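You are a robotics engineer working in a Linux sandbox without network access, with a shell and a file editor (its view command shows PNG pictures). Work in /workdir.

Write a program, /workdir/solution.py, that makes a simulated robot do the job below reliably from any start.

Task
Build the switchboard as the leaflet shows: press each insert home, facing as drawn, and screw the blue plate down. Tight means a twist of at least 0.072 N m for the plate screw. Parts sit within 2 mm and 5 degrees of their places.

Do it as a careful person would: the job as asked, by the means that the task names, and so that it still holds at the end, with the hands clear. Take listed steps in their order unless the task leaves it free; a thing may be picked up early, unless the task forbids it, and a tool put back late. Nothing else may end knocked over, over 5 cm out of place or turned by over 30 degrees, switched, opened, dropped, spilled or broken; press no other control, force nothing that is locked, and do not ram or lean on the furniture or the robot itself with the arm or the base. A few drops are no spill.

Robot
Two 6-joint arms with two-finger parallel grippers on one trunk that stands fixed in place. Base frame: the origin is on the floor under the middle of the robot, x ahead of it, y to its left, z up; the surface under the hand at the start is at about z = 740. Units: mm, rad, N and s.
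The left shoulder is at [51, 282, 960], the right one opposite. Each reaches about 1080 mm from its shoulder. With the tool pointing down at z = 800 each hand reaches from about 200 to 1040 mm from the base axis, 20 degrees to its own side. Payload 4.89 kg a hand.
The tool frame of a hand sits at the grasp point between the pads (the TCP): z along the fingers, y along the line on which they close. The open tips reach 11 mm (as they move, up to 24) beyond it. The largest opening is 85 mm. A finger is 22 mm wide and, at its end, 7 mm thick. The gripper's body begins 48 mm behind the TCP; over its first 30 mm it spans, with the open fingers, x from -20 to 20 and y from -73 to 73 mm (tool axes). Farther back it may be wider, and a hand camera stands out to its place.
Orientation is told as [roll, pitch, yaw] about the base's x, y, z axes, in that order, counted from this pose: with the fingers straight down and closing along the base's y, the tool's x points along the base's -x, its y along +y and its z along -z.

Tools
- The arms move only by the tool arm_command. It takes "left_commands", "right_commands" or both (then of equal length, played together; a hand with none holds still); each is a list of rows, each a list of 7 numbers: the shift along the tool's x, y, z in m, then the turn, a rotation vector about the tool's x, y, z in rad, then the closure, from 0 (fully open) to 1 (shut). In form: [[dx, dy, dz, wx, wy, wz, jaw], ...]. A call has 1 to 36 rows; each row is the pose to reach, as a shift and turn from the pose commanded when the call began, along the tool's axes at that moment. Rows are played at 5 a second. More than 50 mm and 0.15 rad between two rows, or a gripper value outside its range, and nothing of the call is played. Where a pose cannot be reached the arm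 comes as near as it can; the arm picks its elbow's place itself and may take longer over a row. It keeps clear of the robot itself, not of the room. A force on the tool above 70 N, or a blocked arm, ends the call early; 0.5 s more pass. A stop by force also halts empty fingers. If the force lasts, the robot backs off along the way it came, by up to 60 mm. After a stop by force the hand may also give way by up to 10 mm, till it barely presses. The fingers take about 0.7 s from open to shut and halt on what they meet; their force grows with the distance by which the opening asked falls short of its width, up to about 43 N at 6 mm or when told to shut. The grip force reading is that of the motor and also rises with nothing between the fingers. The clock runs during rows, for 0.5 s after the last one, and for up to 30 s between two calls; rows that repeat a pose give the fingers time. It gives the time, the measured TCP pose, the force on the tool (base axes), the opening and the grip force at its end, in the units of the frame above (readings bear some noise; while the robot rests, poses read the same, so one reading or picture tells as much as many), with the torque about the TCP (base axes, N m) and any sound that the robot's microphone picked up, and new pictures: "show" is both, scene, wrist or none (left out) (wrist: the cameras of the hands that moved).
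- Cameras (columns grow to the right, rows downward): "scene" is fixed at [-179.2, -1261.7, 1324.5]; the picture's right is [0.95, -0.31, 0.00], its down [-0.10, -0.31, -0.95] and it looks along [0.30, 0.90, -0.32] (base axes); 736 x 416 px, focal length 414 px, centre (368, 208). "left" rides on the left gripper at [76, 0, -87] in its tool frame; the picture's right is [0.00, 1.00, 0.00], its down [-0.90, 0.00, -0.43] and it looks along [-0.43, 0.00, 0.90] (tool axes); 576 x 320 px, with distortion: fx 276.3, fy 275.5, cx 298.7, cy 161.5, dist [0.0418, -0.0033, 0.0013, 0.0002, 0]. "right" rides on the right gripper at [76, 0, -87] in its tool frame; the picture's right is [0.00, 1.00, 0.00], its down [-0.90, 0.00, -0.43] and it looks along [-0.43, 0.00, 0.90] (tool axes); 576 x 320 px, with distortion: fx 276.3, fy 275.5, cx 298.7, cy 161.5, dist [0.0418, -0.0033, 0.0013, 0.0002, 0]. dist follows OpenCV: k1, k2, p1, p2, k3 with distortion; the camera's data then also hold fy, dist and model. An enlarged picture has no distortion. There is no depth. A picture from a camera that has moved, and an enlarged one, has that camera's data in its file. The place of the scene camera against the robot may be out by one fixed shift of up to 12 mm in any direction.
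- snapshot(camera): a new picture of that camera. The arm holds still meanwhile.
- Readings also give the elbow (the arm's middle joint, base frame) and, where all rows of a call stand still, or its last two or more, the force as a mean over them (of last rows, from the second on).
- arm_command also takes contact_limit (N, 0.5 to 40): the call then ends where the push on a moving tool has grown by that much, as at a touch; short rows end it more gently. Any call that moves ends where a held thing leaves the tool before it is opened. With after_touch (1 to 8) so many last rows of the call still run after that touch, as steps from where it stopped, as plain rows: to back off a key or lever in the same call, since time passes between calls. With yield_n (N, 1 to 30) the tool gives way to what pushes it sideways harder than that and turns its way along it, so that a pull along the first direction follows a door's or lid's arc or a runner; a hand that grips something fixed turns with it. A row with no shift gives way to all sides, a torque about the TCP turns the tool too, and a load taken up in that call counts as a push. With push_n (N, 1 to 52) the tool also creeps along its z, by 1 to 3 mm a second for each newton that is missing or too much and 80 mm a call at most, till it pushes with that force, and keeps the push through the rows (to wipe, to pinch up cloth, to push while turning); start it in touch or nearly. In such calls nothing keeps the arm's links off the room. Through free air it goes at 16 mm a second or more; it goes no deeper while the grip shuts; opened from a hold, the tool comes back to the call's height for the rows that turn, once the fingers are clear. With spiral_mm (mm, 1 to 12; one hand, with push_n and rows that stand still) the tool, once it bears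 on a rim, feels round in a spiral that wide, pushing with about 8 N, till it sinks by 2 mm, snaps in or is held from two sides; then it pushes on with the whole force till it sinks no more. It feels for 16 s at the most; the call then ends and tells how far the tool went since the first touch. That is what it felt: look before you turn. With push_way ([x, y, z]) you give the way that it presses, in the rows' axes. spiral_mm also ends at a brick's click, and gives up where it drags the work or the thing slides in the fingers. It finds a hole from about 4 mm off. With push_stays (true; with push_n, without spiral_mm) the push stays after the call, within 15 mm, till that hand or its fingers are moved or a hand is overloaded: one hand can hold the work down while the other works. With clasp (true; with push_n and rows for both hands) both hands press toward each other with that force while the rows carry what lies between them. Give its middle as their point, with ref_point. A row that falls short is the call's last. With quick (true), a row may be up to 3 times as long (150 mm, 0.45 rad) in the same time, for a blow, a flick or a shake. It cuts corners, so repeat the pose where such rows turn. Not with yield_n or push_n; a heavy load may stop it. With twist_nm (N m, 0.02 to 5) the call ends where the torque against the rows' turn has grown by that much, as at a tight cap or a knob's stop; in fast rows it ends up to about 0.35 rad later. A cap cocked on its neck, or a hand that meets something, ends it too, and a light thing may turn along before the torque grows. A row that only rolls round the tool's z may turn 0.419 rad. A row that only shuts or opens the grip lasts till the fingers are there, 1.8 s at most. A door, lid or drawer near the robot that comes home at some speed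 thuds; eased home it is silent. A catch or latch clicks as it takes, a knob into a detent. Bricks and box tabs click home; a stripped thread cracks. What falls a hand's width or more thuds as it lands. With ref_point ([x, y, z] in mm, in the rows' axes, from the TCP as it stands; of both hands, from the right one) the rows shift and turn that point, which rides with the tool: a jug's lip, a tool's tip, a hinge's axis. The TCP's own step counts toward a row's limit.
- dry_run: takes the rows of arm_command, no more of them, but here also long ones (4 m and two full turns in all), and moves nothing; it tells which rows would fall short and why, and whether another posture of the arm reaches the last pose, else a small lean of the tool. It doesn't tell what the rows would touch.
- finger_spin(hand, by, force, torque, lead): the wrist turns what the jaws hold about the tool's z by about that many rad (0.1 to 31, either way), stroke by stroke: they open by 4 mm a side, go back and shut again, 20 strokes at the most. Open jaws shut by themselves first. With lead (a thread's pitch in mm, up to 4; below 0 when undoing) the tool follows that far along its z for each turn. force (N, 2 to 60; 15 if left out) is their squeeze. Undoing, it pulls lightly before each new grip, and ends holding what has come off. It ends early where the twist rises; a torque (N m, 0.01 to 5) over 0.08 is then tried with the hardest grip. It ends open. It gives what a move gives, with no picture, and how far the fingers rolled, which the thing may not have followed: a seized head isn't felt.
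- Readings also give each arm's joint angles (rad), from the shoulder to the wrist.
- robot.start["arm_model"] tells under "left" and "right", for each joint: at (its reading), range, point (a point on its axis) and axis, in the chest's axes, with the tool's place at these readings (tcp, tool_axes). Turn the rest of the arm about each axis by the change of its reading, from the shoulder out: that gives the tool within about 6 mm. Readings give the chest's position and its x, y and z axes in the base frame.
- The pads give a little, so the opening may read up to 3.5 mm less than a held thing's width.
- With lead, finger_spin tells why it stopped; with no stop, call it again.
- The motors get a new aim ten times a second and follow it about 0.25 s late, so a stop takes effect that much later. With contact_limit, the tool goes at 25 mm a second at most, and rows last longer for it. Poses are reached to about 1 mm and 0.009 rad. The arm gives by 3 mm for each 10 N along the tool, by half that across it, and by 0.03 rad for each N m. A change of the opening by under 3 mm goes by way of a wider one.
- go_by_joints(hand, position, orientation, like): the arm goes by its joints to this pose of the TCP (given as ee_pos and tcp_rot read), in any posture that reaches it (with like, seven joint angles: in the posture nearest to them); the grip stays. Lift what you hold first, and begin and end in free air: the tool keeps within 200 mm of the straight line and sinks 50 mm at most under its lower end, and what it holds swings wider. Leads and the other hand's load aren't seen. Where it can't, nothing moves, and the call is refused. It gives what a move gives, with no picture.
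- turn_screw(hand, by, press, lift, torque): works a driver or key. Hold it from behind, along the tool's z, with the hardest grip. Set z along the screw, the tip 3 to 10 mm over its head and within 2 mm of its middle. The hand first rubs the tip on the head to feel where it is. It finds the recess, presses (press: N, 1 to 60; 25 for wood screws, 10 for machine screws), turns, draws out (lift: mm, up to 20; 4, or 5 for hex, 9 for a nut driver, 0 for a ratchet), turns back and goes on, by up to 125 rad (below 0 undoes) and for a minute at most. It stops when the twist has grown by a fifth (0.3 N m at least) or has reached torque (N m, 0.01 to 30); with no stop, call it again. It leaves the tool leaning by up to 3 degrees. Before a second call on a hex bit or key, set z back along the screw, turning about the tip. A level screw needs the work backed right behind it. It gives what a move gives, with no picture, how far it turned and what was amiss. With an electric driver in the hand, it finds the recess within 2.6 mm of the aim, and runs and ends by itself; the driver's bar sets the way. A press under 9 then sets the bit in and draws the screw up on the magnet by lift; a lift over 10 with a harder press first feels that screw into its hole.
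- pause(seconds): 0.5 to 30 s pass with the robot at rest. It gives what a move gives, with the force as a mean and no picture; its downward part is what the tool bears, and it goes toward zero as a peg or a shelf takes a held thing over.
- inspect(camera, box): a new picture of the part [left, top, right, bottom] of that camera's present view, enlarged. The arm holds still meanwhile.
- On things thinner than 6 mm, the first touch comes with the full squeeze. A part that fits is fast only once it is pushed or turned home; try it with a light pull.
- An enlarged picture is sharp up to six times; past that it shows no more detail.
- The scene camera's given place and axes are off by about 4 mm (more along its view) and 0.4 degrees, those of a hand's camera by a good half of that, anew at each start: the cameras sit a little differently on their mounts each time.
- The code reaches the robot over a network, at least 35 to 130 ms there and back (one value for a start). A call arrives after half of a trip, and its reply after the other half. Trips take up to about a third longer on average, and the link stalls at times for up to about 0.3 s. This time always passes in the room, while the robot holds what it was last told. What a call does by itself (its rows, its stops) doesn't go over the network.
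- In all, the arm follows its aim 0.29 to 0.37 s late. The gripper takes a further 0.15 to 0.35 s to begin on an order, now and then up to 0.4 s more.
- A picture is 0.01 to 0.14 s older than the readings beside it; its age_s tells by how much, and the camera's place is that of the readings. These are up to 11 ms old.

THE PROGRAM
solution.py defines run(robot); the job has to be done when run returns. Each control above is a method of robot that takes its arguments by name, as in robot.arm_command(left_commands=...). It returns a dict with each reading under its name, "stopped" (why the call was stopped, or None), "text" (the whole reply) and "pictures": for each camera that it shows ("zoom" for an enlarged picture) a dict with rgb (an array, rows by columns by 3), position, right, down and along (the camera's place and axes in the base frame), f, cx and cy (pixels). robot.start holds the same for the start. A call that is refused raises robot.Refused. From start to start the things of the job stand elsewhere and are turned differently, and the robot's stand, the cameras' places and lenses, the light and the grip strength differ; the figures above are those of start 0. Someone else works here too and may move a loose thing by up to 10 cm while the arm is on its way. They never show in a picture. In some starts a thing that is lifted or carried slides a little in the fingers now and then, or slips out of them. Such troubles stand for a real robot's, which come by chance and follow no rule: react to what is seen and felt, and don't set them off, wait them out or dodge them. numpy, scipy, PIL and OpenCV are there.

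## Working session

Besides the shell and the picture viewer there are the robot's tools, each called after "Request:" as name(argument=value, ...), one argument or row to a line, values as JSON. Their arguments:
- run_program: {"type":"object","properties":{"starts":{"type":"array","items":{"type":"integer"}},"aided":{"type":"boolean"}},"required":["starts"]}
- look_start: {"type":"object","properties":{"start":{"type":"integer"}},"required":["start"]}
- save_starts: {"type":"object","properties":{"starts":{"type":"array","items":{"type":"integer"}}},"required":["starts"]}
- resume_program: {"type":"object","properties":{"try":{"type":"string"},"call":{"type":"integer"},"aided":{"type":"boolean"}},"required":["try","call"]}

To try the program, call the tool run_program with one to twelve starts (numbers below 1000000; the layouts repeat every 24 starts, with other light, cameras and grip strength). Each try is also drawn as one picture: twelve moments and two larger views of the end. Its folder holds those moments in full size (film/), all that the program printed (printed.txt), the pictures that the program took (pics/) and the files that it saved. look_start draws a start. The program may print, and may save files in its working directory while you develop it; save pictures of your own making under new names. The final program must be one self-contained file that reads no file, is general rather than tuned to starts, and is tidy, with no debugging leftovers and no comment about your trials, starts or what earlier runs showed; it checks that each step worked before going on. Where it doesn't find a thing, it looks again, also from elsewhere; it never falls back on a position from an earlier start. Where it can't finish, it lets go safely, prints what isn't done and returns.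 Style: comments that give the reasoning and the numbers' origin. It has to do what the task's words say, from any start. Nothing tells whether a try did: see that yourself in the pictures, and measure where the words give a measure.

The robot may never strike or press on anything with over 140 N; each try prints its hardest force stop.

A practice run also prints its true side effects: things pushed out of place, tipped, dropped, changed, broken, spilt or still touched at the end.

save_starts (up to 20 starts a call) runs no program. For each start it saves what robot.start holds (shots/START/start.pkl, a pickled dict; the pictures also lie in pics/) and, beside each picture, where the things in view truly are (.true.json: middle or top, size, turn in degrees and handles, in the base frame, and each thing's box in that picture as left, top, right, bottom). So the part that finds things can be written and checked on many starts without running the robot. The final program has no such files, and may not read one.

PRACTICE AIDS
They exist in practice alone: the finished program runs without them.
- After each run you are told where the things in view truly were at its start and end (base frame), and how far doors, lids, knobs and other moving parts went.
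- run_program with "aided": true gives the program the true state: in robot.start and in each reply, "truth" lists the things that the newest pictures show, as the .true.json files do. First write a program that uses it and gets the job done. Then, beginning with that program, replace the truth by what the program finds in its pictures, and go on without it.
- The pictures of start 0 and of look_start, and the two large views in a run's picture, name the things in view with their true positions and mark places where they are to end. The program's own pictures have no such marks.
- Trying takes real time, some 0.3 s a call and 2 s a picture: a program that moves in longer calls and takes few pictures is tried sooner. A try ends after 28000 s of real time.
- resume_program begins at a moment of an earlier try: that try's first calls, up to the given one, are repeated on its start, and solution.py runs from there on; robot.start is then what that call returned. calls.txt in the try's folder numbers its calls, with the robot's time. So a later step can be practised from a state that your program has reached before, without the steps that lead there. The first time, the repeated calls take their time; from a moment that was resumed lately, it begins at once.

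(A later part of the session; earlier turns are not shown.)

```bash
cd /workdir && cat src/35_search.py src/37_bench.py
```

```text
# ----------------------------------------------------------------------------------- search

def bench_colour(rgb):
    """The bare bench's colour at each pixel: the smoothed mean of the bright, plain pixels."""
    small = cv2.resize(rgb, None, fx=0.25, fy=0.25, interpolation=cv2.INTER_AREA)
    light = small.min(2)
    field = np.median(small[light >= 0.7 * np.percentile(light, 90)], 0)
    for spread in 0.3, 0.2:
        ratio = np.log((small + 1) / (field + 1))
        plain = (abs(ratio.mean(2)) < spread) & (np.ptp(ratio, axis=2) < 0.08)
        weight = plain.astype(np.float32)
        field = ((cv2.GaussianBlur(small * weight[..., None], (0, 0), 12) + 0.01 * field)
                 / (cv2.GaussianBlur(weight, (0, 0), 12)[..., None] + 0.01))
    return cv2.resize(field.astype(np.float32), rgb.shape[1::-1]) + 1


def tones(colours):
    """Colours in units where 1 is a plain difference: 35 % in brightness, or 15 % in hue."""
    logs = np.log(np.asarray(colours, np.float32) + 0.15)
    light = logs.mean(-1, keepdims=True)
    return (logs - light) / 0.15 + light / 0.6


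def mismatch(seen, meant):
    """From 0 for like tones up to 1, so that no odd pixel outweighs the others.  Blur and glare
    pale a strong colour, so it may be off by 0.4 of its own distance from the bench's."""
    off, strength = seen - meant, meant - PLAIN
    square = np.einsum("...k,...k", off, off)
    return square / (square + 1 + 0.16 * np.einsum("...k,...k", strength, strength))


PLAIN = tones(BENCH)
FAR = 1e4                                       # the depth where nothing known is in the way


class Evidence:
    """What a view shows beyond the things whose places are known."""

    def __init__(self, view, scene):
        self.view, self.eye = view, view.camera[:3, 3]
        pixels = np.mgrid[0.5:view.height:2, 0.5:view.width:2].transpose(1, 2, 0)[..., ::-1]
        rays = view.rays(pixels.reshape(-1, 2))
        depth, colour, hand = (
            cv2.resize(layer.reshape(*pixels.shape[:2], -1).astype(np.float32),
                       (view.width, view.height), interpolation=cv2.INTER_NEAREST)
            for layer in (*render(scene, self.eye, rays), render(view.blinds, self.eye, rays)[0]))
        # The hand is drawn only roughly, so it is taken to hide 6 px more all round.
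        self.depth = np.minimum(depth, cv2.erode(np.minimum(hand, FAR), np.ones((13, 13))))
        tone = tones(view.rgb / bench_colour(view.rgb))
        colour = cv2.GaussianBlur(colour, (0, 0), 1.0)
        # What is known may lie in a soft shadow, and be 2 px off.
        shaded = tones(0.8 * colour)
        self.odd = np.min([mismatch(tone, tones(colour))]
                          + [mismatch(tone, np.roll(shaded, step, (0, 1)))
                             for step in ((0, 0), (2, 0), (-2, 0), (0, 2), (0, -2))], 0)
        self.news = (tone - tones(colour)) * np.where(depth < FAR, self.odd ** 2, 1)[..., None]
        self.layers = np.dstack([tone, self.odd])

    def read(self, layer, points, within=5.0):
        """A layer's values at points of the room, and which points nothing known hides."""
        pixels = self.view.pixels(points).astype(np.float32)
        depth = cv2.remap(self.depth, pixels, None, cv2.INTER_NEAREST)
        distance = np.sqrt(np.einsum("...k,...k", points - self.eye, points - self.eye))
        return (cv2.remap(layer, pixels, None, cv2.INTER_LINEAR),
                (depth > distance - within) & self.view.inside(pixels))


def grid_of(low, high, step, level):
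    y, x = np.mgrid[low[1]:high[1] + step / 2:step, low[0]:high[0] + step / 2:step]
    return np.dstack([x, y, np.full(x.shape, level)])


def scan(evidence, shape, way, low, high, count, allowed=lambda spots: True):
    """Tries a shape, resting that way, at every place and heading between low and high.

    The views are laid over each other at the height of its top, and compared with the shape
    drawn likewise.  Gives the best poses, each with its correlation.
    """
    box = corners(shape, way)
    step, level = min(shape.size.max() / 24, 4.0), box[:, 2].max()
    if shape is SCREW:                          # its dark shank shows better than its head
        step, level = 1.2, box[:, 2].mean()
    pad = math.ceil((np.linalg.norm(box[:, :2], axis=1).max() + 7) / step)
    margin = np.full(2, pad * step)
    spots = grid_of(-margin, margin, step, level)
    drawn = 0
    for angle in np.arange(6) * math.pi / 3:
        eye = np.append(180 * heading(angle), level + 360)
        rays = (spots - eye).reshape(-1, 3)
        colour = render([(shape, way)], eye, rays / np.linalg.norm(rays, axis=1)[:, None])[1]
        drawn += tones(cv2.GaussianBlur(colour.reshape(spots.shape), (0, 0), 0.8)) / 6
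    window = (abs(spots[..., :2]) < box[:, :2].max(0) + 6).all(2).astype(np.float32)

    spots = grid_of(low - margin, high + margin, step, level)
    picture, seen = np.zeros(spots.shape, np.float32), np.zeros(spots.shape[:2], np.float32)
    for item in evidence:
        news, free = item.read(item.news, spots)
        weight = free * (400 / np.linalg.norm(spots - item.eye, axis=2)) ** 4    # near is sharp
        picture += weight[..., None] * news
        seen += weight
    picture /= seen[..., None] + 0.05
    layers = [*cv2.split(picture), (picture ** 2).sum(2)]

    yaws = np.arange(0, 2 * math.pi / shape.facings, min(math.pi / 18, 12 / shape.size.max()))
    scores = []
    for yaw in yaws[:1] if shape is SCREW and way[2, 2] > 0.9 else yaws:
        spin = cv2.getRotationMatrix2D((pad, pad), -math.degrees(yaw), 1)
        mask, model = (cv2.warpAffine(layer, spin, window.shape, borderMode=cv2.BORDER_REPLICATE)
                       for layer in (window, drawn))
        mask /= mask.sum()
        model -= np.tensordot(mask, model, 2)
        *means, square = (cv2.matchTemplate(layer, mask, cv2.TM_CCORR) for layer in layers)
        shared = cv2.matchTemplate(picture, model * mask[..., None], cv2.TM_CCORR)
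        scores.append(2 * shared / (square - sum(mean ** 2 for mean in means)
                                    + (mask[..., None] * model ** 2).sum()))
    best, found = np.max(scores, 0) * allowed(spots[pad:-pad, pad:-pad]), []
    while len(found) < count and best.max() > 0.25:
        i, j = np.unravel_index(best.argmax(), best.shape)
        yaw = yaws[np.argmax([score[i, j] for score in scores])]
        found.append((shift(*spots[i + pad, j + pad, :2]) @ turn(z=yaw) @ way, best[i, j]))
        cv2.circle(best, (int(j), int(i)), round(0.45 * shape.size.max() / step), 0, -1)
    return found


@functools.lru_cache(None)
def samples(shape):
    """Patches of a shape's surface: places, normals, tones when level and upright, and areas."""
    step = math.sqrt(shape.size @ np.roll(shape.size, 1)) / 18          # about 650 patches
    centre, rows = shape.size * UP / 2, []
    for axis, side in itertools.product(range(3), (-1, 1)):
        normal, u, v = np.roll(np.diag(shape.size), -axis, 0)
        normal = side * normal / shape.size[axis]
        counts = np.array([max(2, round(norm(edge) / step)) for edge in (u, v)])
        shares = (np.array(list(np.ndindex(*counts))) + 0.5) / counts - 0.5
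        eye = centre + 1e5 * normal
        rays = (centre + shares @ [u, v] - eye) / 1e5
        depths, colours = shape.cast(eye, rays, normal)
        rows += [[*(eye + ray * depth), *normal, *tones(colour), *tones(colour * SIDE_LIGHT),
                  norm(u) * norm(v) / counts.prod()]
                 for ray, depth, colour in zip(rays, depths, colours) if depth < np.inf]
    rows = np.array(rows, np.float32)
    # Small marks tell the shapes apart, so a rare colour counts for more.
    _, colour, count = np.unique(rows[:, 6:9], axis=0, return_inverse=True, return_counts=True)
    rows[:, 12] *= np.minimum(np.sqrt(count.max() / count), 4)[colour.ravel()]
    return np.split(rows, [3, 6, 9, 12], 1)


def gains(evidence, shape, poses):
    """For many poses: how much of what is odd in the views the shape's patches would explain."""
    points, normals, level, upright, area = samples(shape)
    poses = poses.astype(np.float32)
    spots = points @ poses[:, :3, :3].transpose(0, 2, 1) + poses[:, None, :3, 3]
    meant = upright + np.clip(poses[:, 2, :3] @ normals.T, 0, 1)[..., None] * (level - upright)
    total = 0
    for item in evidence:
        layers, free = item.read(item.layers, spots, 3.0)
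        sight = np.einsum("nk,nkj->nj", item.eye - poses[:, :3, 3], poses[:, :3, :3])
        facing = np.maximum(sight @ normals.T, 0) / np.linalg.norm(sight, axis=1)[:, None]
        total += ((layers[..., 3] - mismatch(layers[..., :3], meant)) * facing * free) @ area[:, 0]
    return total


def breed(evidence, shape, spots, chance):
    """Finds a thing that may lie anyhow on others, near one of the spots.

    Of many random poses the best ones, no two alike, are kept and varied ever less.
    """
    size, centre = shape.size.max(), shift(z=shape.size[2] / 2)
    ways = np.array(resting(shape)) @ centre
    poses = ways[chance.integers(len(ways), size=3000)]
    spin = Rotation.from_rotvec(np.outer(chance.uniform(-math.pi, math.pi, len(poses)), UP))
    poses[:, :3, :3] = spin.as_matrix() @ poses[:, :3, :3]
    poses[:, :3, 3] += spots[chance.integers(len(spots), size=len(poses))]
    for vary, count in zip(np.geomspace(1, 0.08, 12), np.geomspace(50, 5, 12)):
        noise = vary * chance.normal(size=(len(poses), 6))
        noise[::30] = 0
        poses[:, :3, 3] += noise[:, :3] * size / 8
        noise[:, 3:] *= min(0.3, 15 / size)
        poses[:, :3, :3] = Rotation.from_rotvec(noise[:, 3:]).as_matrix() @ poses[:, :3, :3]
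        rest, best = poses[np.argsort(-gains(evidence, shape, poses @ inverse(centre)))], []
        while len(rest) and len(best) < count:
            best.append(rest[0])
            rest = rest[(np.linalg.norm((rest - rest[0])[:, :3, 3], axis=1) > size / 3)
                        | (np.einsum("nij,ij->n", rest[:, :3, :3], rest[0, :3, :3]) < 2.6)]
        poses = np.repeat(best, 30, 0)
    return list(best @ inverse(centre))


def resting(shape):
    """The ways that a shape can rest on a level face, over the origin; the first is upright."""
    if shape in (BASE, PLATE):
        return [np.eye(4)]
    if shape is SCREW:                          # it lies on the rims of its head and of its tip
        return [np.eye(4), shift(z=3.7) @ turn(y=math.pi / 2 - 0.15) @ shift(z=-shape.size[2] / 2)]
    size = np.minimum(shape.size, [99, 99, CAP])
    turns = [np.eye(4), turn(y=math.pi / 2), turn(x=math.pi / 2), turn(y=math.pi)]
    return [shift(z=abs(way[2, :3]) @ size / 2) @ way @ shift(z=-size[2] / 2) for way in turns]


def twins(shape, pose):
    """The pose, and those in which the shape fills the same room but shows other marks."""
    if shape is SCREW:
        return [pose]
    count = (4 if shape.size[0] == shape.size[1] else 2) // shape.facings
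    poses = [pose @ turn(z=2 * math.pi * k / count) for k in range(count)]
    if pose[2, 2] < 0.7:
        poses += [pose @ shift(z=min(shape.size[2], CAP)) @ turn(y=math.pi) for pose in poses]
    return poses


def tilt_of(pose):
    return math.acos(min(1.0, pose[2, 2]))


def is_level(shape, pose):
    """Whether a thing rests on the bench itself, in any way."""
    if shape is SCREW:
        return middle(shape, pose)[2] < TABLE + (12.5 if tilt_of(pose) < 0.1 else 6)
    return abs(pose[2, :3]).max() > 0.998 and corners(shape, pose)[:, 2].min() < TABLE + 3


def recognise(views, shape, pose, others, reach, loose=False):
    """Fits a shape near a pose, in all the ways that it may face.  Gives pose and grade."""
    views = [view for view in views if view.inside(view.pixels(middle(shape, pose)))]
    spin = 0.0 if shape is SCREW and tilt_of(pose) < 0.3 else 1.0
    freedom = (30, 30, 6, 0.2, 0.2, spin) if loose else (30, 30, 0.7, 0, 0, spin)
    swing = spin * min(0.2, 2 * reach / shape.size.max())
    return max((fit(views, shape, sweep(views, shape, twin, reach, swing, others), freedom,
                    (4, 2.5, 1.2, 0.6)[not loose:], others) for twin in twins(shape, pose)),
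               key=lambda result: result[1])


# ---------------------------------------------------------------------------- the bench's map

def disc(radius):
    return cv2.getStructuringElement(cv2.MORPH_ELLIPSE, (2 * round(radius) + 1,) * 2)


class Bench:
    """A map of the bench: where it is bare, and how high what else stands there may be."""

    CELL, LOW, HIGH = 2.0, np.array([100.0, -1000.0]), np.array([1500.0, 1000.0])
    SMALL, TALL = 28.0, 275.0                   # heights taken for small things, and for a leaflet

    def __init__(self):
        self.grid = grid_of(self.LOW, self.HIGH, self.CELL, TABLE)
        self.bare = np.zeros(self.grid.shape[:2], np.uint8)
        self.clutter = np.full(self.bare.shape, TABLE + self.TALL, np.float32)
        self.large = self.bare > 0              # where large things are, or no bench at all

    def cells(self, points):
        return np.rint((points[..., :2] - self.LOW) / self.CELL).astype(np.int32)

    def under(self, layer, points):
        cells = self.cells(points).clip(0, np.array(layer.shape[::-1]) - 1)
        return layer[cells[..., 1], cells[..., 0]]

    def heights(self, scene):
        """The height of the known things in each cell."""
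        pieces = []
        for shape, pose in scene:
            boxes = [*shape.blocks[:, :6], *([x - r, y - r, low, x + r, y + r, top]
                                             for x, y, r, low, top in shape.rods[:, :5])]
            pieces += [carry(pose, list(itertools.product(*np.reshape(box, (2, 3)).T)))
                       for box in boxes]
        layer = np.full(self.bare.shape, TABLE, np.float32)
        for piece in sorted(pieces, key=lambda piece: piece[:, 2].max()):
            cv2.fillConvexPoly(layer, cv2.convexHull(self.cells(piece)), piece[:, 2].max())
        return layer

    def learn(self, evidence, scene):
        """Takes as bare what most views show so; the known things are kept apart."""
        plain, seen = np.zeros((2, *self.bare.shape))
        for item in evidence:
            odd, free = item.read(cv2.dilate(item.odd, disc(1)), self.grid)
            plain += free & (odd < 0.4)
            seen += free
        known = cv2.dilate((self.heights(scene) > TABLE).astype(np.uint8), disc(12 / self.CELL))
        taken = ((plain <= seen / 2) & (known == 0)).astype(np.uint8)
        # White paper looks like the bench, so gaps under 50 mm are closed.  What is then over
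        # 90 mm across may be a leaflet: its blank rim is 20 mm wide, and it rises at 70 degrees.
        closed = cv2.morphologyEx(taken, cv2.MORPH_CLOSE, disc(25 / self.CELL)) * (known == 0)
        large = cv2.morphologyEx(closed, cv2.MORPH_OPEN, disc(45 / self.CELL))
        large = cv2.dilate(large, disc(20 / self.CELL)) * closed
        self.large, self.bare = large > 0, 1 - (taken | large)
        floor = np.cumsum(cv2.erode(self.bare, disc(5)), 1) == 0        # before the bench's edge
        floor &= ~floor[:, -1:]
        slope = 2.75 * self.CELL * cv2.distanceTransform(
            cv2.dilate(large * ~floor, disc(20 / self.CELL)), cv2.DIST_L2, 5)
        self.clutter = TABLE + np.clip(slope, self.SMALL * (taken * ~floor), self.TALL)

    def free_spots(self, scene, room):
        """Places with at least that much bare bench all round, 40 mm apart, and their room."""
        free = self.bare * (self.heights(scene) <= TABLE)
        space = cv2.distanceTransform(free, cv2.DIST_L2, 5)[::20, ::20] * self.CELL
        return self.grid[::20, ::20][space > room], space[space > room]
```

```bash
cd /workdir && cat src/40_arm.py dev/dbg.py dev/mont.py
```

```text
# -------------------------------------------------------------------------------------- arms

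class Trouble(Exception):
    """A step did not work out; the text says what was seen or felt."""


def tool_pose(point, yaw, lean=(0.0, 0.0), beyond=0.0):
    """The tool's pose with the spot `beyond` mm past its TCP on point.

    lean is the way that the fingers point off straight down; its length is the angle.
    """
    return (shift(*point) @ turn(lean[1], -lean[0], 0) @ turn(z=yaw) @ DOWN @ shift(z=-beyond))


def lean_of(pose):
    level = pose[:2, 2]
    return level * math.atan2(norm(level), -pose[2, 2]) / max(norm(level), 1e-9)


def heading(angle):
    return np.array([math.cos(angle), math.sin(angle)])


class Arm:
    """One arm with its gripper and camera."""

    STRIDE, SWING = 45.0, 0.14                  # of a row; the robot takes 50 mm and 0.15 rad

    def __init__(self, robot, side):
        self.robot, self.side = robot, side
        self.sign = 1 if side == "left" else -1
        model = robot.start["arm_model"][side]
        point, axis = np.array(model["point"]), np.array(model["axis"])
        self.foot = point[0] + robot.start["chest position"]
        # Lengths from the robot's own model: upper arm and forearm, the wrist's sideways
        # offset, its short link, and the way from its middle to the TCP.
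        links = [point[3] - point[1], point[4] - point[3]]
        self.span = sum(norm(link - axis[1] * (link @ axis[1])) for link in links)
        self.offset = (point[6] - point[0]) @ axis[1]
        self.link = abs((point[6] - point[4]) @ axis[5])
        self.hand = abs((model["tcp"] - point[5]) @ axis[6])
        self.roll_limit = model["range"][6][1]
        self.jaw = 0.0
        self.read(robot.start)
        picture = robot.start["pictures"][side]
        self.lens = picture["f"], np.array([picture["cx"], picture["cy"]])
        self.frame = np.array(picture["rgb"].shape[1::-1])
        self.mount = inverse(self.pose) @ camera_pose(picture)      # the camera's stated place
        self.fix = np.eye(4)                    # from there to its true place, see calibrate

    def read(self, reply):
        self.reply = reply
        self.pose = shift(*reply[self.side + "_ee_pos"])
        self.pose[:3, :3] = (Rotation.from_euler("xyz", reply[self.side + "_tcp_rot"]).as_matrix()
                             @ DOWN[:3, :3])
        self.opening = reply[self.side + "_gripper_width"]
        self.force = np.array(reply[self.side + "_ft_force"])
        self.torque = np.array(reply[self.side + "_ft_torque"])
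        return reply

    # ---- reach

    def posture(self, pose):
        """For a pose of the tool: the length the arm has to spare, its bearing, its wrist's roll."""
        wrist = carry(pose, [0, 0, -self.hand]) - self.foot
        sideways = np.clip(self.offset / max(norm(wrist[:2]), 1.0), -1, 1)
        bearing = math.atan2(wrist[1], wrist[0]) - math.asin(sideways)
        link = np.cross(pose[:3, 2], [-math.sin(bearing), math.cos(bearing), 0])
        link /= max(norm(link), 1e-9)
        end = wrist - self.link * link
        spare = self.span - math.hypot(end[:2] @ heading(bearing), end[2])
        return spare, bearing, math.atan2(-link @ pose[:3, 1], -link @ pose[:3, 0])

    def reaches(self, pose, spare=6.0):
        """With under 6 mm to spare the elbow is within 0.25 rad of straight."""
        left, _, roll = self.posture(pose)
        return left > spare and abs(roll) < self.roll_limit - 0.04

    def angles(self, pose):
        """Yaw and lean of a pose; the yaw is counted the way that the wrist can go."""
        lean = lean_of(pose)
        yaw = yaw_of(turn(-lean[1], lean[0], 0) @ pose)
        _, bearing, roll = self.posture(pose)
        return bearing + roll + wrap(yaw - bearing - roll), lean

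    # ---- moves

    def play(self, poses, **options):
        """Plays poses as rows.  They count from where the tool is, so misses do not add up."""
        back = inverse(self.pose)
        rows = [[*map(float, (back @ pose)[:3, 3] / 1000), *map(float, rotation_of(back @ pose)),
                 self.jaw] for pose in poses]
        return self.read(self.robot.arm_command(**{self.side + "_commands": rows}, **options))

    def path(self, start, goal, stride=STRIDE):
        (yaw0, lean0), (yaw1, lean1) = self.angles(start), self.angles(goal)
        count = max(1, math.ceil(max(gap(start, goal)[0] / stride,
                                     (abs(yaw1 - yaw0) + norm(lean1 - lean0)) / self.SWING)))
        return [tool_pose(start[:3, 3] + k * (goal - start)[:3, 3], yaw0 + k * (yaw1 - yaw0),
                          lean0 + k * (lean1 - lean0)) for k in np.arange(1, count + 1) / count]

    def move(self, *goals, stride=STRIDE, rest=1):
        """Goes through the goals in straight lines, then rests for some rows."""
        poses = [pose for a, b in zip((self.pose, *goals), goals)
                 for pose in self.path(a, b, stride)] + [goals[-1]] * rest
        while poses:
            # A call turns by less than half a turn, where a rotation vector would flip over.
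            count = 1
            while count < min(36, len(poses)) and gap(self.pose, poses[count])[1] < 2.6:
                count += 1
            if gap(self.pose, poses[0])[0] > 49 or gap(self.pose, poses[0])[1] > 0.149:
                poses = self.path(self.pose, poses[0]) + poses[1:]
                continue
            stopped = self.play(poses[:count])["stopped"]
            if stopped or gap(self.pose, poses[count - 1])[0] > 15:
                raise Trouble(f"the {self.side} arm stopped short ({stopped})")
            poses = poses[count:]

    def settle(self, goal, within=0.25):
        """A move misses by up to 1 mm; small further moves take that out."""
        for _ in range(4):
            distance, angle = gap(self.pose, goal)
            if distance < within and angle < within / 60:
                break
            self.move(goal, stride=10.0)

    def set_opening(self, opening):
        """Takes effect with the next move.  The opening is 85 mm times (1 - closure)."""
        self.jaw = float(np.clip(1 - opening / 85, 0, 1))

    def grip(self, opening):
        self.set_opening(opening)
        return self.play([self.pose] * 3)

    def feel(self, way, force, step=1.0):
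        """Moves by `way` in short rows till the push has grown by force.  Tells if it has."""
        poses = self.path(self.pose, shift(*way) @ self.pose, max(step, norm(way) / 35.5))
        return self.play(poses, contact_limit=force)["stopped"] is not None

    # ---- camera

    def aim(self, point, bearing, slant, distance, above=0.15):
        """The tool's pose that has the camera see point from that distance, along a line with
        that bearing and slant from straight down, `above` rad over the picture's middle, where
        the fingers are not in the way."""
        own_slant = math.acos(self.mount[2, 2])
        line = np.append(math.sin(slant) * heading(bearing), -math.cos(slant))
        pose = tool_pose(point - distance * line, bearing,
                         (slant + above - own_slant) * heading(bearing))
        return pose @ shift(*-self.mount[:3, 3])

    def look(self, points=None, margin=6.0):
        """An enlarged picture that holds the points, or the whole view; it has no distortion."""
        box = [0, 0, *self.frame]
        if points is not None:
            local = carry(inverse(self.pose @ self.mount @ self.fix), points)
            pixels = self.lens[1] + self.lens[0] * local[:, :2] / np.maximum(local[:, 2:], 20)
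            edge = margin * self.lens[0] / local[:, 2].mean()
            low = np.clip(pixels.min(0) - edge, 0, self.frame - 20)
            high = np.clip(pixels.max(0) + edge, low + 20, self.frame)
            box = [*low, *high]
        reply = self.robot.inspect(camera=self.side, box=[int(value) for value in box])
        picture = reply["pictures"]["zoom"]
        view = View(picture, camera_pose(picture) @ inverse(self.mount), self.opening)
        view.camera = view.stated @ self.fix
        return view


def calibrate(arm, views, shape, pose):
    """Finds the true place of the camera on its hand from views of one thing from all round.

    Gives the thing's pose and the share of edges met.
    """
    # The task gives the mount's error as about 2.5 mm and 0.004 rad, more along the view.
    freedom = np.array([20, 20, 3, 1e-4, 1e-4, 0.2, 4, 4, 8, 0.005, 0.005, 0.005, 0.3])
    change = np.zeros(len(freedom))
    guesses = [sweep([view], shape, pose, 12, 0.05) for view in views]

    def unpack(change):
        change = change * freedom
        arm.fix = shift(*change[6:9]) @ turn(*change[9:12])
        for view in views:
            view.camera = view.stated @ arm.fix
        return nudged(pose, change, np.eye(3), pose[:3, 3])

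    def misses(change):
        moved = unpack(change)
        return np.append(np.concatenate([edge.weight * (edge.misses(moved) - change[12] * 0.3)
                                         for edge in edges]), 0.5 * change)

    for reach in 4.0, 2.0, 1.0:
        edges = [Edges(view, shape, guess, reach).match() for view, guess in zip(views, guesses)]
        result = least_squares(misses, change, loss="soft_l1", f_scale=0.3, max_nfev=25)
        change = result.x
        guesses = [unpack(change)] * len(views)
    weight = np.concatenate([edge.weight for edge in edges])
    return guesses[0], float(np.mean((abs(result.fun[:len(weight)]) < 1) & (weight > 0.1)))


# ---- dev helpers
import pickle, time
np.set_printoptions(suppress=True, precision=2, linewidth=200)
def draw(view, shape, pose, others=(), s=2, reach=1.0, im=None):
    if im is None: im = cv2.resize(view.rgb.astype(np.uint8), None, fx=s, fy=s, interpolation=cv2.INTER_CUBIC)
    e = Edges(view, shape, pose, reach, others).match()
    for a, b, w in zip(e.at, e.found, e.weight):
        if w > 0.1: cv2.circle(im, tuple(np.round((b + 0.5) * s - 0.5).astype(int)), 1, (255, 0, 0), -1)
        cv2.circle(im, tuple(np.round((a + 0.5) * s - 0.5).astype(int)), 1, (0, 255, 0), -1)
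    return im
NAMES = {'wooden switchboard base': BASE, 'blue face plate': PLATE, 'three pin socket': SOCKET, 'iron regulator': REGULATOR, 'fuse base': FUSE_BASE, 'red main switch': MAIN_SWITCH, 'cream switch': SWITCH, 'green pilot lamp': LAMP, 'black charging outlet': OUTLET, 'white fuse bridge': BRIDGE, 'plate screw': SCREW}
def true_things(T): return [(NAMES[t['name']], on_table(*t['centre'][:2], math.radians(t['yaw']))) for t in T if t['name'] in NAMES]
def P6(T): return np.r_[T[:3, 3], np.degrees(rotation_of(T))].round(2)
def load_view(d, opening=None):
    v = View.__new__(View); v.rgb = d['rgb'].astype(np.float32); v.height, v.width = v.rgb.shape[:2]
    v.f, v.centre, v.stated, v.camera, v.tool = d['f'], d['centre'], d['stated'], d['camera'], d['tool']
    w = d.get('opening', 85) if opening is None else opening
    v.blinds = [(finger_shape(w), v.tool)] if v.tool is not None else []
    return v
def truth_of(s):
    import json
    return true_things(json.load(open('/workdir/shots/%d/pics/000_left.true.json'%(s%24)))['things'])
def truth_all(s,L=()):
    import json; T={}
    for c in 'left','right','scene':
        for t in json.load(open('/workdir/shots/%d/pics/000_%s.true.json'%(s%24,c)))['things']: T[t['name'],tuple(t['centre'])]=t
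    for n,d in L:
        if n=='survey':
            for t in d['truth']: T[t['name'],tuple(t['centre'])]=t
    return true_things(T.values())
import numpy as np, cv2
def mont(ims,cols,path,labels=None,scale=1):
    ims=[i if i.ndim==3 else np.dstack([i]*3) for i in ims]
    if scale!=1: ims=[cv2.resize(np.ascontiguousarray(i),None,fx=scale,fy=scale,interpolation=cv2.INTER_AREA if scale<1 else cv2.INTER_CUBIC) for i in ims]
    h=max(i.shape[0] for i in ims); w=max(i.shape[1] for i in ims)
    W=np.zeros((h*((len(ims)+cols-1)//cols),w*cols,3),np.uint8)
    for k,im in enumerate(ims):
        W[k//cols*h:k//cols*h+im.shape[0],k%cols*w:k%cols*w+im.shape[1]]=np.clip(im,0,255)
        if labels: cv2.putText(W,str(labels[k]),(k%cols*w+3,k//cols*h+14),0,0.45,(255,0,255),1)
    cv2.imwrite(path,W[...,::-1])
```

```bash
cd /workdir && cat dev/x4h.py dev/x6.py dev/x10.py dev/x11.py dev/t14.py dev/t8.py
```

```text
def servo(a,goal,within=0.3,swing=0.004,tries=8,gain=0.7):
    errs=[]
    for k in range(tries):
        d=(goal-a.pose)[:3,3]; r=rotation_of(goal@inverse(a.pose))
        errs.append((round(norm(d[:2]),2),round(float(r[2])*1000)))
        if norm(d[:2])<within and abs(d[2])<0.7 and abs(r[2])<swing: break
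        p=shift(*(a.pose[:3,3]+gain*d))@turn(*(r*[0.3,0.3,gain]))@shift(*-a.pose[:3,3])@a.pose
        a.play([p]*2)
    print('  servo',errs[-1],end=' ')
def heard(a): return [l for l in a.reply['text'].split('\n') if l.startswith('heard')]
def pick2(a,sh,p,depth,others):
    H=sh.size[2] if sh in(BRIDGE,SCREW) else CAP; width=sh.size[1]
    yaw=wrap(2*yaw_of(p))/2
    top=carry(p,[0,0,H]); a.set_opening(85)
    a.move(shift(z=max(0,860-a.pose[2,3]))@a.pose,tool_pose(top+[0,0,70],yaw),rest=3)
    v=a.look(corners(sh,p),10)
    p=sweep([v],sh,p,5,0.1); p,m=fit([v],sh,p,(30,30,1,1e-4,1e-4,1)); print('part',sh.name,P6(p),m); keep('pre',v,shape=sh.name,pose=p,opening=a.opening)
    if m<0.4: return None
    top=carry(p,[0,0,H]); yaw=yaw+wrap(2*(yaw_of(p)-yaw))/2
    g=tool_pose(top-[0,0,depth],yaw,beyond=tip_depth(width))
    a.set_opening(width+10); a.move(shift(z=15)@g); a.move(g,stride=8,rest=2); servo(a,g,0.6,0.02)
    v2=a.look(corners(sh,p),4); q,m=fit([v,v2],sh,p,(3,3,1,1e-4,1e-4,0.1),(1.5,0.8,0.4)); keep('at',v2,shape=sh.name,pose=q,opening=a.opening)
    a.grip(0); print(a.opening,end=' ')
    if a.opening<width-4: return None
    held=inverse(a.pose)@q
    v=a.look(corners(sh,q),4); q,m=fit([v],sh,q,(0.3,1,0.3,1e-4,1e-4,0.03),(1.5,0.8,0.4),axes=q[:3,:3]); keep('grip',v,shape=sh.name,pose=q,opening=a.opening)
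    held=inverse(v.tool)@q; print('  held seen',P6(held@DOWN),m)
    a.move(shift(z=70)@a.pose,rest=3)
    return held

def resumed(robot,n,fixes):
    st=pickle.load(open('/workdir/shots/%d/start.pkl'%n,'rb')); now=robot.start
    class P:
        start=st
        def __getattr__(s,k): return getattr(robot,k)
    arms=[Arm(P(),'left'),Arm(P(),'right')]
    for a,f in zip(arms,fixes):
        a.fix=shift(*f[:3])@turn(*np.radians(f[3:])); a.read(now); a.jaw=1.0 if now[a.side+'_finger_force']>5 else 1-a.opening/85
    return arms
FIX1=([-2.27,3.78,7.26,-0.04,-0.16,0.38],[-2.65,-0.22,-1.99,0.04,0.17,-0.16])
park=lambda a:(a.set_opening(85),a.move(shift(z=max(0,950-a.pose[2,3]))@a.pose,tool_pose([450,560*a.sign,1050],0)))
def rest_of(r): return [l for l in r['text'].split('\n') if not l.startswith(('left_','right_','chest','t:','right joints','left joints'))]
def run0(robot):
    T=true_things(__import__('json').load(open('/workdir/shots/1/pics/000_scene.true.json'))['things'])
    L,R=Arm(robot,'left'),Arm(robot,'right')
    park(L); base=cal(R,T[0][1]); park(R); base=cal(L,T[0][1]); a=L; placed=[]
    for sh,seat in INSERTS:
        k=[i for i,t in enumerate(T) if t[0] is sh][0]; p=T.pop(k)[1]
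        for _ in range(3):
            n=L if p[1,3]>-200 else R
            if n is not a: park(a); a=n
            held=pick2(a,sh,p,7.5,[])
            if held is not None: break
            a.set_opening(85); a.move(shift(z=80)@a.pose,rest=3); tr=true_things(robot.snapshot(camera=a.side)['truth'])
            p=min([t[1] for t in tr if t[0] is sh],key=lambda q:gap(q,p)[0]); print('  moved to',P6(p))
        goal=base@seat@inverse(held)
        if sh.facings==2 and not a.reaches(goal,0): seat=seat@turn(z=math.pi); goal=base@seat@inverse(held)
        if not a.reaches(goal): print('  no reach',a.posture(goal))
        others=[(s,base@q) for s,q in placed]
        a.move(shift(z=50)@goal,rest=3,stride=25); v=a.look(); b,m=fit([v],BASE,base,(30,30,1,1e-4,1e-4,1),others=others+[(sh,v.tool@held)]); keep('over',v,pose=b,opening=a.opening,held=held)
        goal=b@seat@inverse(held)
        a.move(shift(z=18)@goal,stride=20,rest=2); v2=a.look(); b,m=fit([v,v2],BASE,b,(3,3,1,1e-4,1e-4,0.1),(1.2,0.6),others=others+[(sh,v2.tool@held)]); keep('hover',v2,pose=b,opening=a.opening,held=held); print('  base',P6(b),m)
        v=a.look(corners(sh,a.pose@held),4); keep('inhand',v,shape=sh.name,pose=v.tool@held,opening=a.opening)
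        goal=b@seat@inverse(held); base=b
        a.move(shift(z=14)@goal,stride=3); servo(a,shift(z=14)@goal,0.5,0.008,4); f0=a.force.copy()
        for i in range(3):
            t0=a.reply['t']; a.play([a.pose]*12,push_n=12,yield_n=2); print('  down',a.reply['stopped'],round(a.reply['t']-t0,1),a.pose[:3,3]-goal[:3,3],1000*rotation_of(a.pose@inverse(goal)),a.force-f0,a.torque,heard(a))
            if heard(a): break
        keep('in',a.look(),pose=b,opening=a.opening,held=held)
        a.move(shift(z=(a.force-f0)[2]*0.3)@a.pose)
        a.grip(sh.size[1]+6); a.move(shift(z=70)@a.pose,rest=3)
        v=a.look(corners(sh,b@seat),10); keep('done',v,shape=sh.name,pose=b@seat,opening=a.opening)
        placed.append((sh,seat))
    park(a)
    a=R; plate=on_table(543,-389,math.radians(1))
    views=[]
    for bearing,slant in (0,0.1),(1.2,0.3):
        a.move(a.aim(plate[:3,3],bearing,slant,250),rest=3); views.append(a.look(corners(PLATE,plate),10)); keep('plate',views[-1])
    plate=sweep(views,PLATE,plate,4,0.03); plate,m=fit(views,PLATE,plate,(30,30,1,1e-4,1e-4,1)); print('plate',P6(plate),m)
    g=tool_pose(carry(plate,[0,0,RIB_TOP-6.5]),yaw_of(plate),beyond=tip_depth(RIB)); a.set_opening(14)
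    a.move(shift(z=30)@g); a.move(g,stride=6,rest=2); servo(a,g,0.5,0.006,5); a.grip(0); print('grip',a.opening,a.force,a.torque)
    v=a.look(); q,m=fit([v],PLATE,plate,(2,2,0.5,1e-4,1e-4,0.03),(1.5,0.8,0.4)); held=inverse(v.tool)@q; print('held',P6(held@DOWN),m); keep('pgrip',v,pose=q,opening=a.opening)
    a.move(shift(z=75)@a.pose,stride=15,rest=3); print(a.force,a.torque)
    v=a.look(); q,m=fit([v],PLATE,v.tool@held,(2,2,2,0.05,0.05,0.03),(2.5,1.2,0.6)); held=inverse(v.tool)@q; print('held',P6(held@DOWN),m); keep('plift',v,pose=q,opening=a.opening)
    seat=shift(z=RIM); goal=base@seat@inverse(held)
    a.move(shift(z=40)@goal,stride=25,rest=3); others=[(s,base@q) for s,q in INSERTS]
    v=a.look(); q,m=fit([v],PLATE,v.tool@held,(2,2,2,0.05,0.05,0.03),(2.5,1.2,0.6),others=others+[(BASE,base)]); print('held',P6(inverse(v.tool)@q@DOWN),m); keep('pover',v,pose=q,opening=a.opening)
    b,m=fit([v],BASE,base,(3,3,1,1e-4,1e-4,0.03),others=others+[(PLATE,q)]); print('base',P6(b),m)
    goal=b@seat@inverse(held)
    a.move(shift(z=21)@goal,stride=8,rest=2); servo(a,shift(z=21)@goal,0.4,0.004,8); keep('phover',a.look(),opening=a.opening)
    a.move(shift(z=13)@goal,stride=3,rest=2); servo(a,shift(z=13)@goal,0.4,0.004,8)
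    for i in range(4):
        a.play([a.pose]*12,push_n=6,yield_n=1); print('  down',a.pose[:3,3]-goal[:3,3],1000*rotation_of(a.pose@inverse(goal)),a.force,a.torque,heard(a))
    keep('pin',a.look(),opening=a.opening)
    a.grip(10.5); print(a.opening,a.force); a.move(shift(z=120)@a.pose,rest=3); keep('pdone',a.look(),opening=a.opening)

    print('SCREWS'); base=b; seatp=base@shift(z=RIM)
    for (x,y),hole in (((598,-277),(114,66)),((435,-219),(114,-66))):
        p=on_table(x,y); views=[]; a.set_opening(40)
        for yaw in 0,1.4:
            a.move(shift(z=max(0,860-a.pose[2,3]))@a.pose,tool_pose([x,y,830],yaw),rest=3); views.append(a.look(corners(SCREW,p),10)); keep('screw',views[-1],opening=a.opening)
        p=sweep(views,SCREW,p,4,0); p,m=fit(views,SCREW,p,(30,30,1,1e-4,1e-4,1e-4)); print('screw',P6(p),m)
        yaw=yaw_of(base)+math.atan2(hole[1],hole[0]); yaw=wrap(2*yaw)/2
        g=tool_pose(carry(p,[0,0,SHANK+0.3]),yaw,beyond=tip_depth(9)); a.set_opening(18)
        a.move(shift(z=40)@g,shift(z=12)@g); a.move(g,stride=4,rest=2); servo(a,g,0.5,0.05,5); keep('sat',a.look(corners(SCREW,p),8),opening=a.opening); a.grip(0); print('grip',a.opening,a.force)
        v=a.look(corners(SCREW,p),8); q,m=fit([v],SCREW,p,(2,2,0.3,1e-4,1e-4,1e-4),(1.5,0.8,0.4)); held=inverse(v.tool)@q; print('held',P6(held@DOWN)[:3],m); keep('sgrip',v,pose=q,opening=a.opening)
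        a.move(shift(z=65)@a.pose,stride=20)
        tip=carry(base,[*hole,RIM+SHEET]); goal=shift(*(tip-(a.pose@held)[:3,3]))@a.pose
        a.move(shift(z=28)@goal,stride=25,rest=3); v=a.look(); keep('sover',v,opening=a.opening)
        seatp,m=fit([v],PLATE,seatp,(3,3,1,1e-4,1e-4,0.03),others=others+[(BASE,base)]); print('plate in base',P6(inverse(base)@seatp),m)
        tip=carry(seatp,[*hole,SHEET]); goal=shift(*(tip-(a.pose@held)[:3,3]))@a.pose
        a.move(shift(z=2.5)@goal,stride=6,rest=2); servo(a,shift(z=2.5)@goal,0.3,0.05,10); keep('shover',a.look([tip,tip+[0,0,22]],10),opening=a.opening)
        for i in range(3):
            a.play([a.pose]*8,push_n=4,yield_n=1); print('  down',a.pose[:3,3]-goal[:3,3],a.force,heard(a))
        keep('sin',a.look([tip,tip+[0,0,22]],10),opening=a.opening)
        for i in range(9):
            t0=a.reply['t']; a.read(robot.finger_spin(hand=a.side,by=12.6,lead=0.8,force=20,torque=0.1)); print('  spin',round(a.reply['t']-t0),a.pose[:3,3]-goal[:3,3],round(yaw_of(a.pose)-yaw,2),a.opening,a.force,a.torque,rest_of(a.reply))
            keep('spin',a.look([tip,tip+[0,0,22]],10),opening=a.opening)
            if a.pose[2,3]-goal[2,3]<-12.5: break
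        a.set_opening(14); a.move(shift(z=70)@a.pose,rest=3); keep('sdone',a.look([tip,tip+[0,0,22]],20),opening=a.opening)
    park(a)
def run(robot):
    import io,contextlib,traceback
    with open('out.txt','w') as f, contextlib.redirect_stdout(f):
        try: run0(robot)
        except Exception: traceback.print_exc(file=f)
    print(open('out.txt').read()[-200:])
def rows(a,items,**o):
    back=inverse(a.pose)
    R=[[*map(float,(back@p)[:3,3]/1000),*map(float,rotation_of(back@p)),float(j)] for p,j in items]
    a.jaw=items[-1][1]
    return a.read(a.robot.arm_command(**{a.side+'_commands':R},**o))
def run0(robot):
    L,R=Arm(robot,'left'),Arm(robot,'right'); a=R
    park(L); base=cal(R,on_table(592,-133,math.radians(-91))); others=[]
    for (x,y),hole in (((598,-277),(114,66)),((435,-219),(114,-66))):
      try:
        p=on_table(x,y); views=[]; a.set_opening(40)
        for yaw in 0,1.4:
            a.move(shift(z=max(0,860-a.pose[2,3]))@a.pose,tool_pose([x,y,830],yaw),rest=3); views.append(a.look(corners(SCREW,p),10)); keep('screw',views[-1],opening=a.opening)
        p=sweep(views,SCREW,p,4,0); p,m=fit(views,SCREW,p,(30,30,1,1e-4,1e-4,1e-4)); print('screw',P6(p),m); p[2,3]=base[2,3]
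        yaw=yaw_of(base)+math.atan2(9.7*hole[1]/66,13.7*hole[0]/114); yaw=wrap(2*yaw)/2
        g=tool_pose(carry(p,[0,0,SHANK-2.5]),yaw,beyond=tip_depth(9)); a.set_opening(18)
        a.move(shift(z=40)@g,shift(z=12)@g); a.move(g,stride=4,rest=2); servo(a,g,0.5,0.05,5); keep('sat',a.look(corners(SCREW,p),8),opening=a.opening,pose=p); a.grip(0); print('grip',a.opening,a.force)
        v=a.look(corners(SCREW,p),8); q,m=fit([v],SCREW,p,(2,2,0.3,1e-4,1e-4,1e-4),(1.5,0.8,0.4)); held=inverse(v.tool)@q; print('held',P6(held@DOWN)[:3],m); keep('sgrip',v,pose=q,opening=a.opening)
        a.move(shift(z=60)@a.pose,stride=20)
        tip=carry(base,[*hole,RIM+SHEET]); goal=shift(*(tip-(a.pose@held)[:3,3]))@a.pose
        a.move(shift(z=22)@goal,stride=25,rest=3); v=a.look(); keep('sover',v,opening=a.opening)
        base,m=fit([v],BASE,base,(3,3,0.3,1e-4,1e-4,0.03)); print('base',P6(base),m)
        tip=carry(base,[*hole,RIM]); goal=shift(*(tip-(a.pose@held)[:3,3]))@a.pose
        a.move(shift(z=2.5)@goal,stride=6,rest=2); keep('shover',a.look([tip,tip+[0,0,22]],10),opening=a.opening,pose=base,held=held)
        for off in (0,0):
            h=shift(z=2)@goal@(shift(x=off) if hole[1]>0 else shift(y=off)); a.move(h,stride=3); servo(a,h,0.25,0.05,10)
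            a.play([a.pose]*6,push_n=2); print('  touch',(inverse(goal)@a.pose)[:3,3],a.force); keep('touch',a.look([tip,tip+[0,0,22]],10),opening=a.opening,pose=base,held=held)
            t0=a.reply['t']; a.play([a.pose]*6,push_n=4,spiral_mm=3); print('  spiral',round(a.reply['t']-t0),off,(inverse(goal)@a.pose)[:3,3],a.force,rest_of(a.reply))
            if a.pose[2,3]-goal[2,3]<-4: break
        keep('sin',a.look([tip,tip+[0,0,22]],10),opening=a.opening)
        if a.pose[2,3]-goal[2,3]>-4:
            print('not in'); a.move(shift(z=40)@a.pose,tool_pose([x,y,830],yaw),g); a.grip(20); continue
        O=1-13/85; a.grip(13); print('  open',a.opening,a.pose[2,3]-goal[2,3],a.force)
        a.play([a.pose]*8,push_n=4); z0=a.pose[2,3]; print('  tips on plate',z0-tip_depth(13)-tip[2],a.force)
        xy=a.pose[:2,3].copy(); P=lambda phi,dz=0:tool_pose([*xy,z0+0.7+dz],yaw-phi)
        a.move(P(0)); a.move(P(-0.6),rest=2)
        for i in range(16):
            it=[]
            for k in range(3): it+=[(P(-0.6),1)]+[(P(f),1) for f in(-0.2,0.2,0.6)]+[(P(0.6),1),(P(0.6),O)]+[(P(f),O) for f in(0.2,-0.2,-0.6,-0.6)]
            rows(a,it[:-5] if i%2 else it); 
            if i%2: print(i,a.torque[2],end='; '); rows(a,it[-5:])
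        print()
        for step,n in (0.02,3),(0.1,3),(0.03,2):
            a.grip(13); a.move(P(-0.5)); a.grip(0); out=[a.torque[2]]
            for k in range(10):
                rows(a,[(a.pose@turn(z=step*(j+1)),1) for j in range(n)] if k<3 or step<0.1 else [(a.pose,1)]); out.append(a.torque[2])
            print(step,np.array(out),round(a.pose[2,3]-z0,1))
        for tw in 0.07,0.08,0.09,0.1,0.12,0.14:
            out=[]
            for k in range(3):
                a.grip(13); a.move(P(-0.5))
                rows(a,[(a.pose,1)]*2+[(a.pose@turn(z=0.05*(j+1)),1) for j in range(16)],twist_nm=tw); out.append((round(wrap(yaw-yaw_of(a.pose))+0.5,2),a.torque[2]))
            print(tw,np.array(out).ravel())
        for tq in 0.08,0.1,0.12,0.2:
            a.grip(13); a.move(P(-0.3)); t0=a.reply['t']
            a.read(robot.finger_spin(hand='right',by=0.6,lead=0.8,torque=tq,force=40)); print(tq,round(a.reply['t']-t0),round(wrap(yaw-yaw_of(a.pose)),2),a.pose[:3,3]-P(0)[:3,3],a.opening,rest_of(a.reply))
        a.move(shift(z=60)@a.pose); a.move(a.aim(tip,math.radians(40),0.9,130),rest=3); keep('side',a.look([tip,tip+[0,0,10]],15)); print([t for t in robot.snapshot(camera='right')['truth'] if 'screw' in t['name']])
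      except Trouble as e: print(e)
    park(a)
def run(robot):
    import io,contextlib,traceback
    with open('out.txt','w') as f, contextlib.redirect_stdout(f):
        try: run0(robot)
        except Exception: traceback.print_exc(file=f)
def viewpoint(a,point,yaw,slant,distance):
    for extra in np.arange(0,1.0,0.08):
        out=heading(math.atan2(*(point-a.foot)[1::-1]))
        pose=shift(*point)@turn(extra*out[1],-extra*out[0],0)@shift(*-point)@a.aim(point,yaw,slant,distance,0.1)
        if a.reaches(pose,10): return pose
park=lambda a:(a.set_opening(85),a.move(shift(z=max(0,950-a.pose[2,3]))@a.pose,tool_pose([400,700*a.sign,1080],0.6*a.sign)))
def truth(robot,a): return robot.snapshot(camera=a.side)['truth']
def run0(robot):
    L,R=Arm(robot,'left'),Arm(robot,'right'); T=robot.start['truth']
    base=[p for s,p in true_things(T) if s is BASE][0]; c=carry(base,[0,0,RIM])
    for a in L,R: keep('first',a.look(),side=a.side)
    park(L); tr={}
    for a in R,L:
        views=[]; b0=math.atan2(*(c-a.foot)[1::-1])
        for az,sl,d in ((0,0.1,240),(0,0.55,200),(1.5,0.3,270),(2.6,0.15,230),(-1.5,0.3,270)):
            p=viewpoint(a,c,b0+az,sl,d)
            if p is not None: a.move(p,rest=3); views.append(a.look(corners(BASE,base),15)); keep('cal',views[-1],side=a.side)
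        b,m=calibrate(a,views,BASE,base); print('cal',a.side,P6(a.fix),P6(b),m,len(views))
        for dx,dy in ((-110,-20),(170,-20),(170,-270),(-110,-270)) if a is R else ((-110,230),(170,230),(170,480),(-110,480)):
            pt=np.array([c[0]+dx,c[1]+dy,TABLE]); p=viewpoint(a,pt,0,0.2,400)
            if p is None: print('no view',dx,dy); continue
            a.move(p,rest=3)
            for x in 0,288:
                for y in 0,160:
                    pic=robot.inspect(camera=a.side,box=[x,y,x+288,y+160]); v=View(pic['pictures']['zoom'],a.pose); v.camera=v.stated@a.fix
                    LOG.append(('survey',dict(rgb=v.rgb.astype(np.uint8),f=v.f,centre=v.centre,stated=v.stated,camera=v.camera,tool=v.tool,truth=pic['truth'])))
                    for t in pic['truth']: tr[t['name'],tuple(t['centre'])]=t
            keep('whole',a.look(),side=a.side)
        if a is R: park(a)
    T=[t for t in true_things(tr.values()) if t[0] not in(BASE,PLATE) and L.reaches(tool_pose(t[1][:3,3]+[0,0,100],0),25)]
    rng=np.random.default_rng(int(c[0])); rng.shuffle(T); a=L; seen=set(); n=0
    for sh,p in T:
        if sh in seen or n>=5: continue
        seen.add(sh); n+=1
        try:
            H=sh.size[2] if sh in(BRIDGE,SCREW) else CAP; yaw=wrap(2*yaw_of(p))/2
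            for az in 0.9,-0.9:
                a.move(shift(z=max(0,870-a.pose[2,3]))@a.pose,viewpoint(a,carry(p,[0,0,15]),az,0.35,190),rest=3); keep('close',a.look(corners(sh,p),25),shape=sh.name,pose=p,opening=a.opening)
            g=tool_pose(carry(p,[0,0,H-7]),yaw,beyond=tip_depth(sh.size[1])); a.set_opening(sh.size[1]+9)
            a.move(shift(z=60)@g); a.move(g,stride=10,rest=2); a.grip(0); a.move(shift(z=75)@g)
            q=a.pose[:3,3].copy(); lean=rng.uniform(0.3,0.6)*heading(rng.uniform(-1.5,1.5))
            if n%2==0: q[:2]=carry(base,[rng.uniform(-100,0)*np.sign(base[0,1]),rng.uniform(-60,60),0])[:2]; lean*=0.1
            a.move(tool_pose(q,yaw,lean),stride=25); a.grip(85); a.move(shift(z=80)@a.pose,rest=3)
            for az in 0,1.5,-1.5:
                a.move(viewpoint(a,np.array([*q[:2],755]),az,0.4,250),rest=3); v=a.look(); keep('drop',v,shape=sh.name,hint=q,truth=truth(robot,a) if az==0 else None)
        except Exception as e: print(sh.name,repr(e))
def run(robot):
    import io,contextlib,traceback
    with open('out.txt','w') as f, contextlib.redirect_stdout(f):
        try: run0(robot)
        except Exception: traceback.print_exc(file=f)
import sys; sys.path.insert(0,'dev')
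from S import *
from mont import mont
ims=[]
for s in map(int,sys.argv[1:]):
    L=pickle.load(open('runs/019_start%s/log.pkl'%s,'rb')); T=truth_all(s,L); base=T[0][1]
    ev=[Evidence(load_view(d),T) for n,d in L if n=='whole']
    t0=time.time(); B=Bench(); B.learn(ev,T); print(time.time()-t0); pic=0; seen=0
    for e in ev:
        c,w=e.read(e.view.rgb/bench_colour(e.view.rgb),B.grid,45); pic=pic+w[...,None]*c; seen=seen+w
    im=np.clip(200*pic/(seen[...,None]+1e-3),0,255).astype(np.uint8)
    for lv,col in (20,(0,200,0)),(60,(255,160,0)),(150,(255,0,0)):
        m=(B.clutter>TABLE+lv).astype(np.uint8); im[cv2.morphologyEx(m,cv2.MORPH_GRADIENT,np.ones((2,2)))>0]=col
    for p in B.cells(B.free_spots(T,45)[0]): cv2.circle(im,tuple(map(int,p)),2,(0,0,255),-1)
    c=B.cells(base[:3,3]); ims.append(im[max(0,c[1]-280):c[1]+400,max(0,c[0]-190):c[0]+240])
mont(ims,4,'v/a.png')
import sys; sys.path.insert(0,'dev')
from S import *
from mont import mont
for s in map(int,sys.argv[2:]):
    L=pickle.load(open('runs/019_start%s/log.pkl'%s,'rb')); T=truth_all(s,L); print(s,len(T))
    base=T[0][1]; t0=time.time()
    ev=[Evidence(load_view(d),T[:2]) for n,d in L if n==sys.argv[1]]; print('ev',time.time()-t0)
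    for sh in SOCKET,REGULATOR,FUSE_BASE,MAIN_SWITCH,SWITCH,LAMP,OUTLET,BRIDGE,SCREW:
        t0=time.time(); n=4 if sh is SCREW else sum(t[0] is sh for t in T)
        P=scan(ev,sh,shift(z=TABLE),base[:2,3]-[280,330],base[:2,3]+[380,540],n+3); t1=time.time(); out=[]
        for p,c in P:
            vs=[e.view for e in ev if e.view.inside(e.view.pixels(p[:3,3]))]
            p,q=max([fit(vs,sh,x,FLAT if sh is not SCREW else (9,9,.01,1e-4,1e-4,1e-4),(4,2,1)) for x in twins(sh,p)],key=lambda r:r[1])
            t=min(T,key=lambda t:gap(t[1],p)[0]); d,a=gap(t[1],p)
            out.append((q,'%s%.0f/%.0f%s'%('*' if t[0] is sh and d<10 else '',c*100,q*100,'(%.0f,%.0f)'%(d,math.degrees(a)) if t[0] is sh and d<10 else '['+t[0].name[:4]+']' if d<25 else '')))
        print(sh.name[:8],round(t1-t0,1),round(time.time()-t1,1),' '.join(o[1] for o in out))
```

View /workdir/start0/pics/000_scene.png

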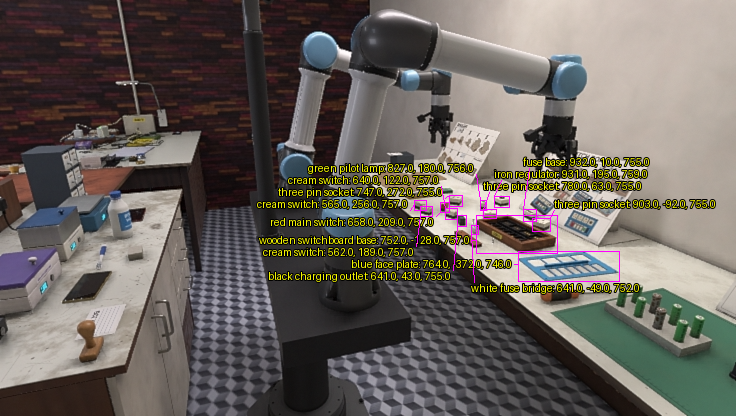

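```bash
cd /workdir && ls v runs && ls runs/001*/ runs/002*/ runs/002*/pics | head -60
```

```text
runs:
002_start1
004_start1
005_start1
006_start1
007_start1
008_start1
009_start4
010_start1
011_start1
012_start1
013_start25
013_start49
013_start73
014_start49
015_start49
016_start49
017_start49
018_start25
019_start0
019_start14
019_start19
019_start20
019_start21
019_start6

v:
a.png
b.png
c.png
d.png
starts0.png
starts1.png
starts2.png
starts3.png
starts4.png
starts5.png
runs/002_start1/:
pics

runs/002_start1/pics:
000_left.json
000_left.png
000_right.json
000_right.png
000_scene.json
000_scene.pngls: cannot access 'runs/001*/': No such file or directory
```

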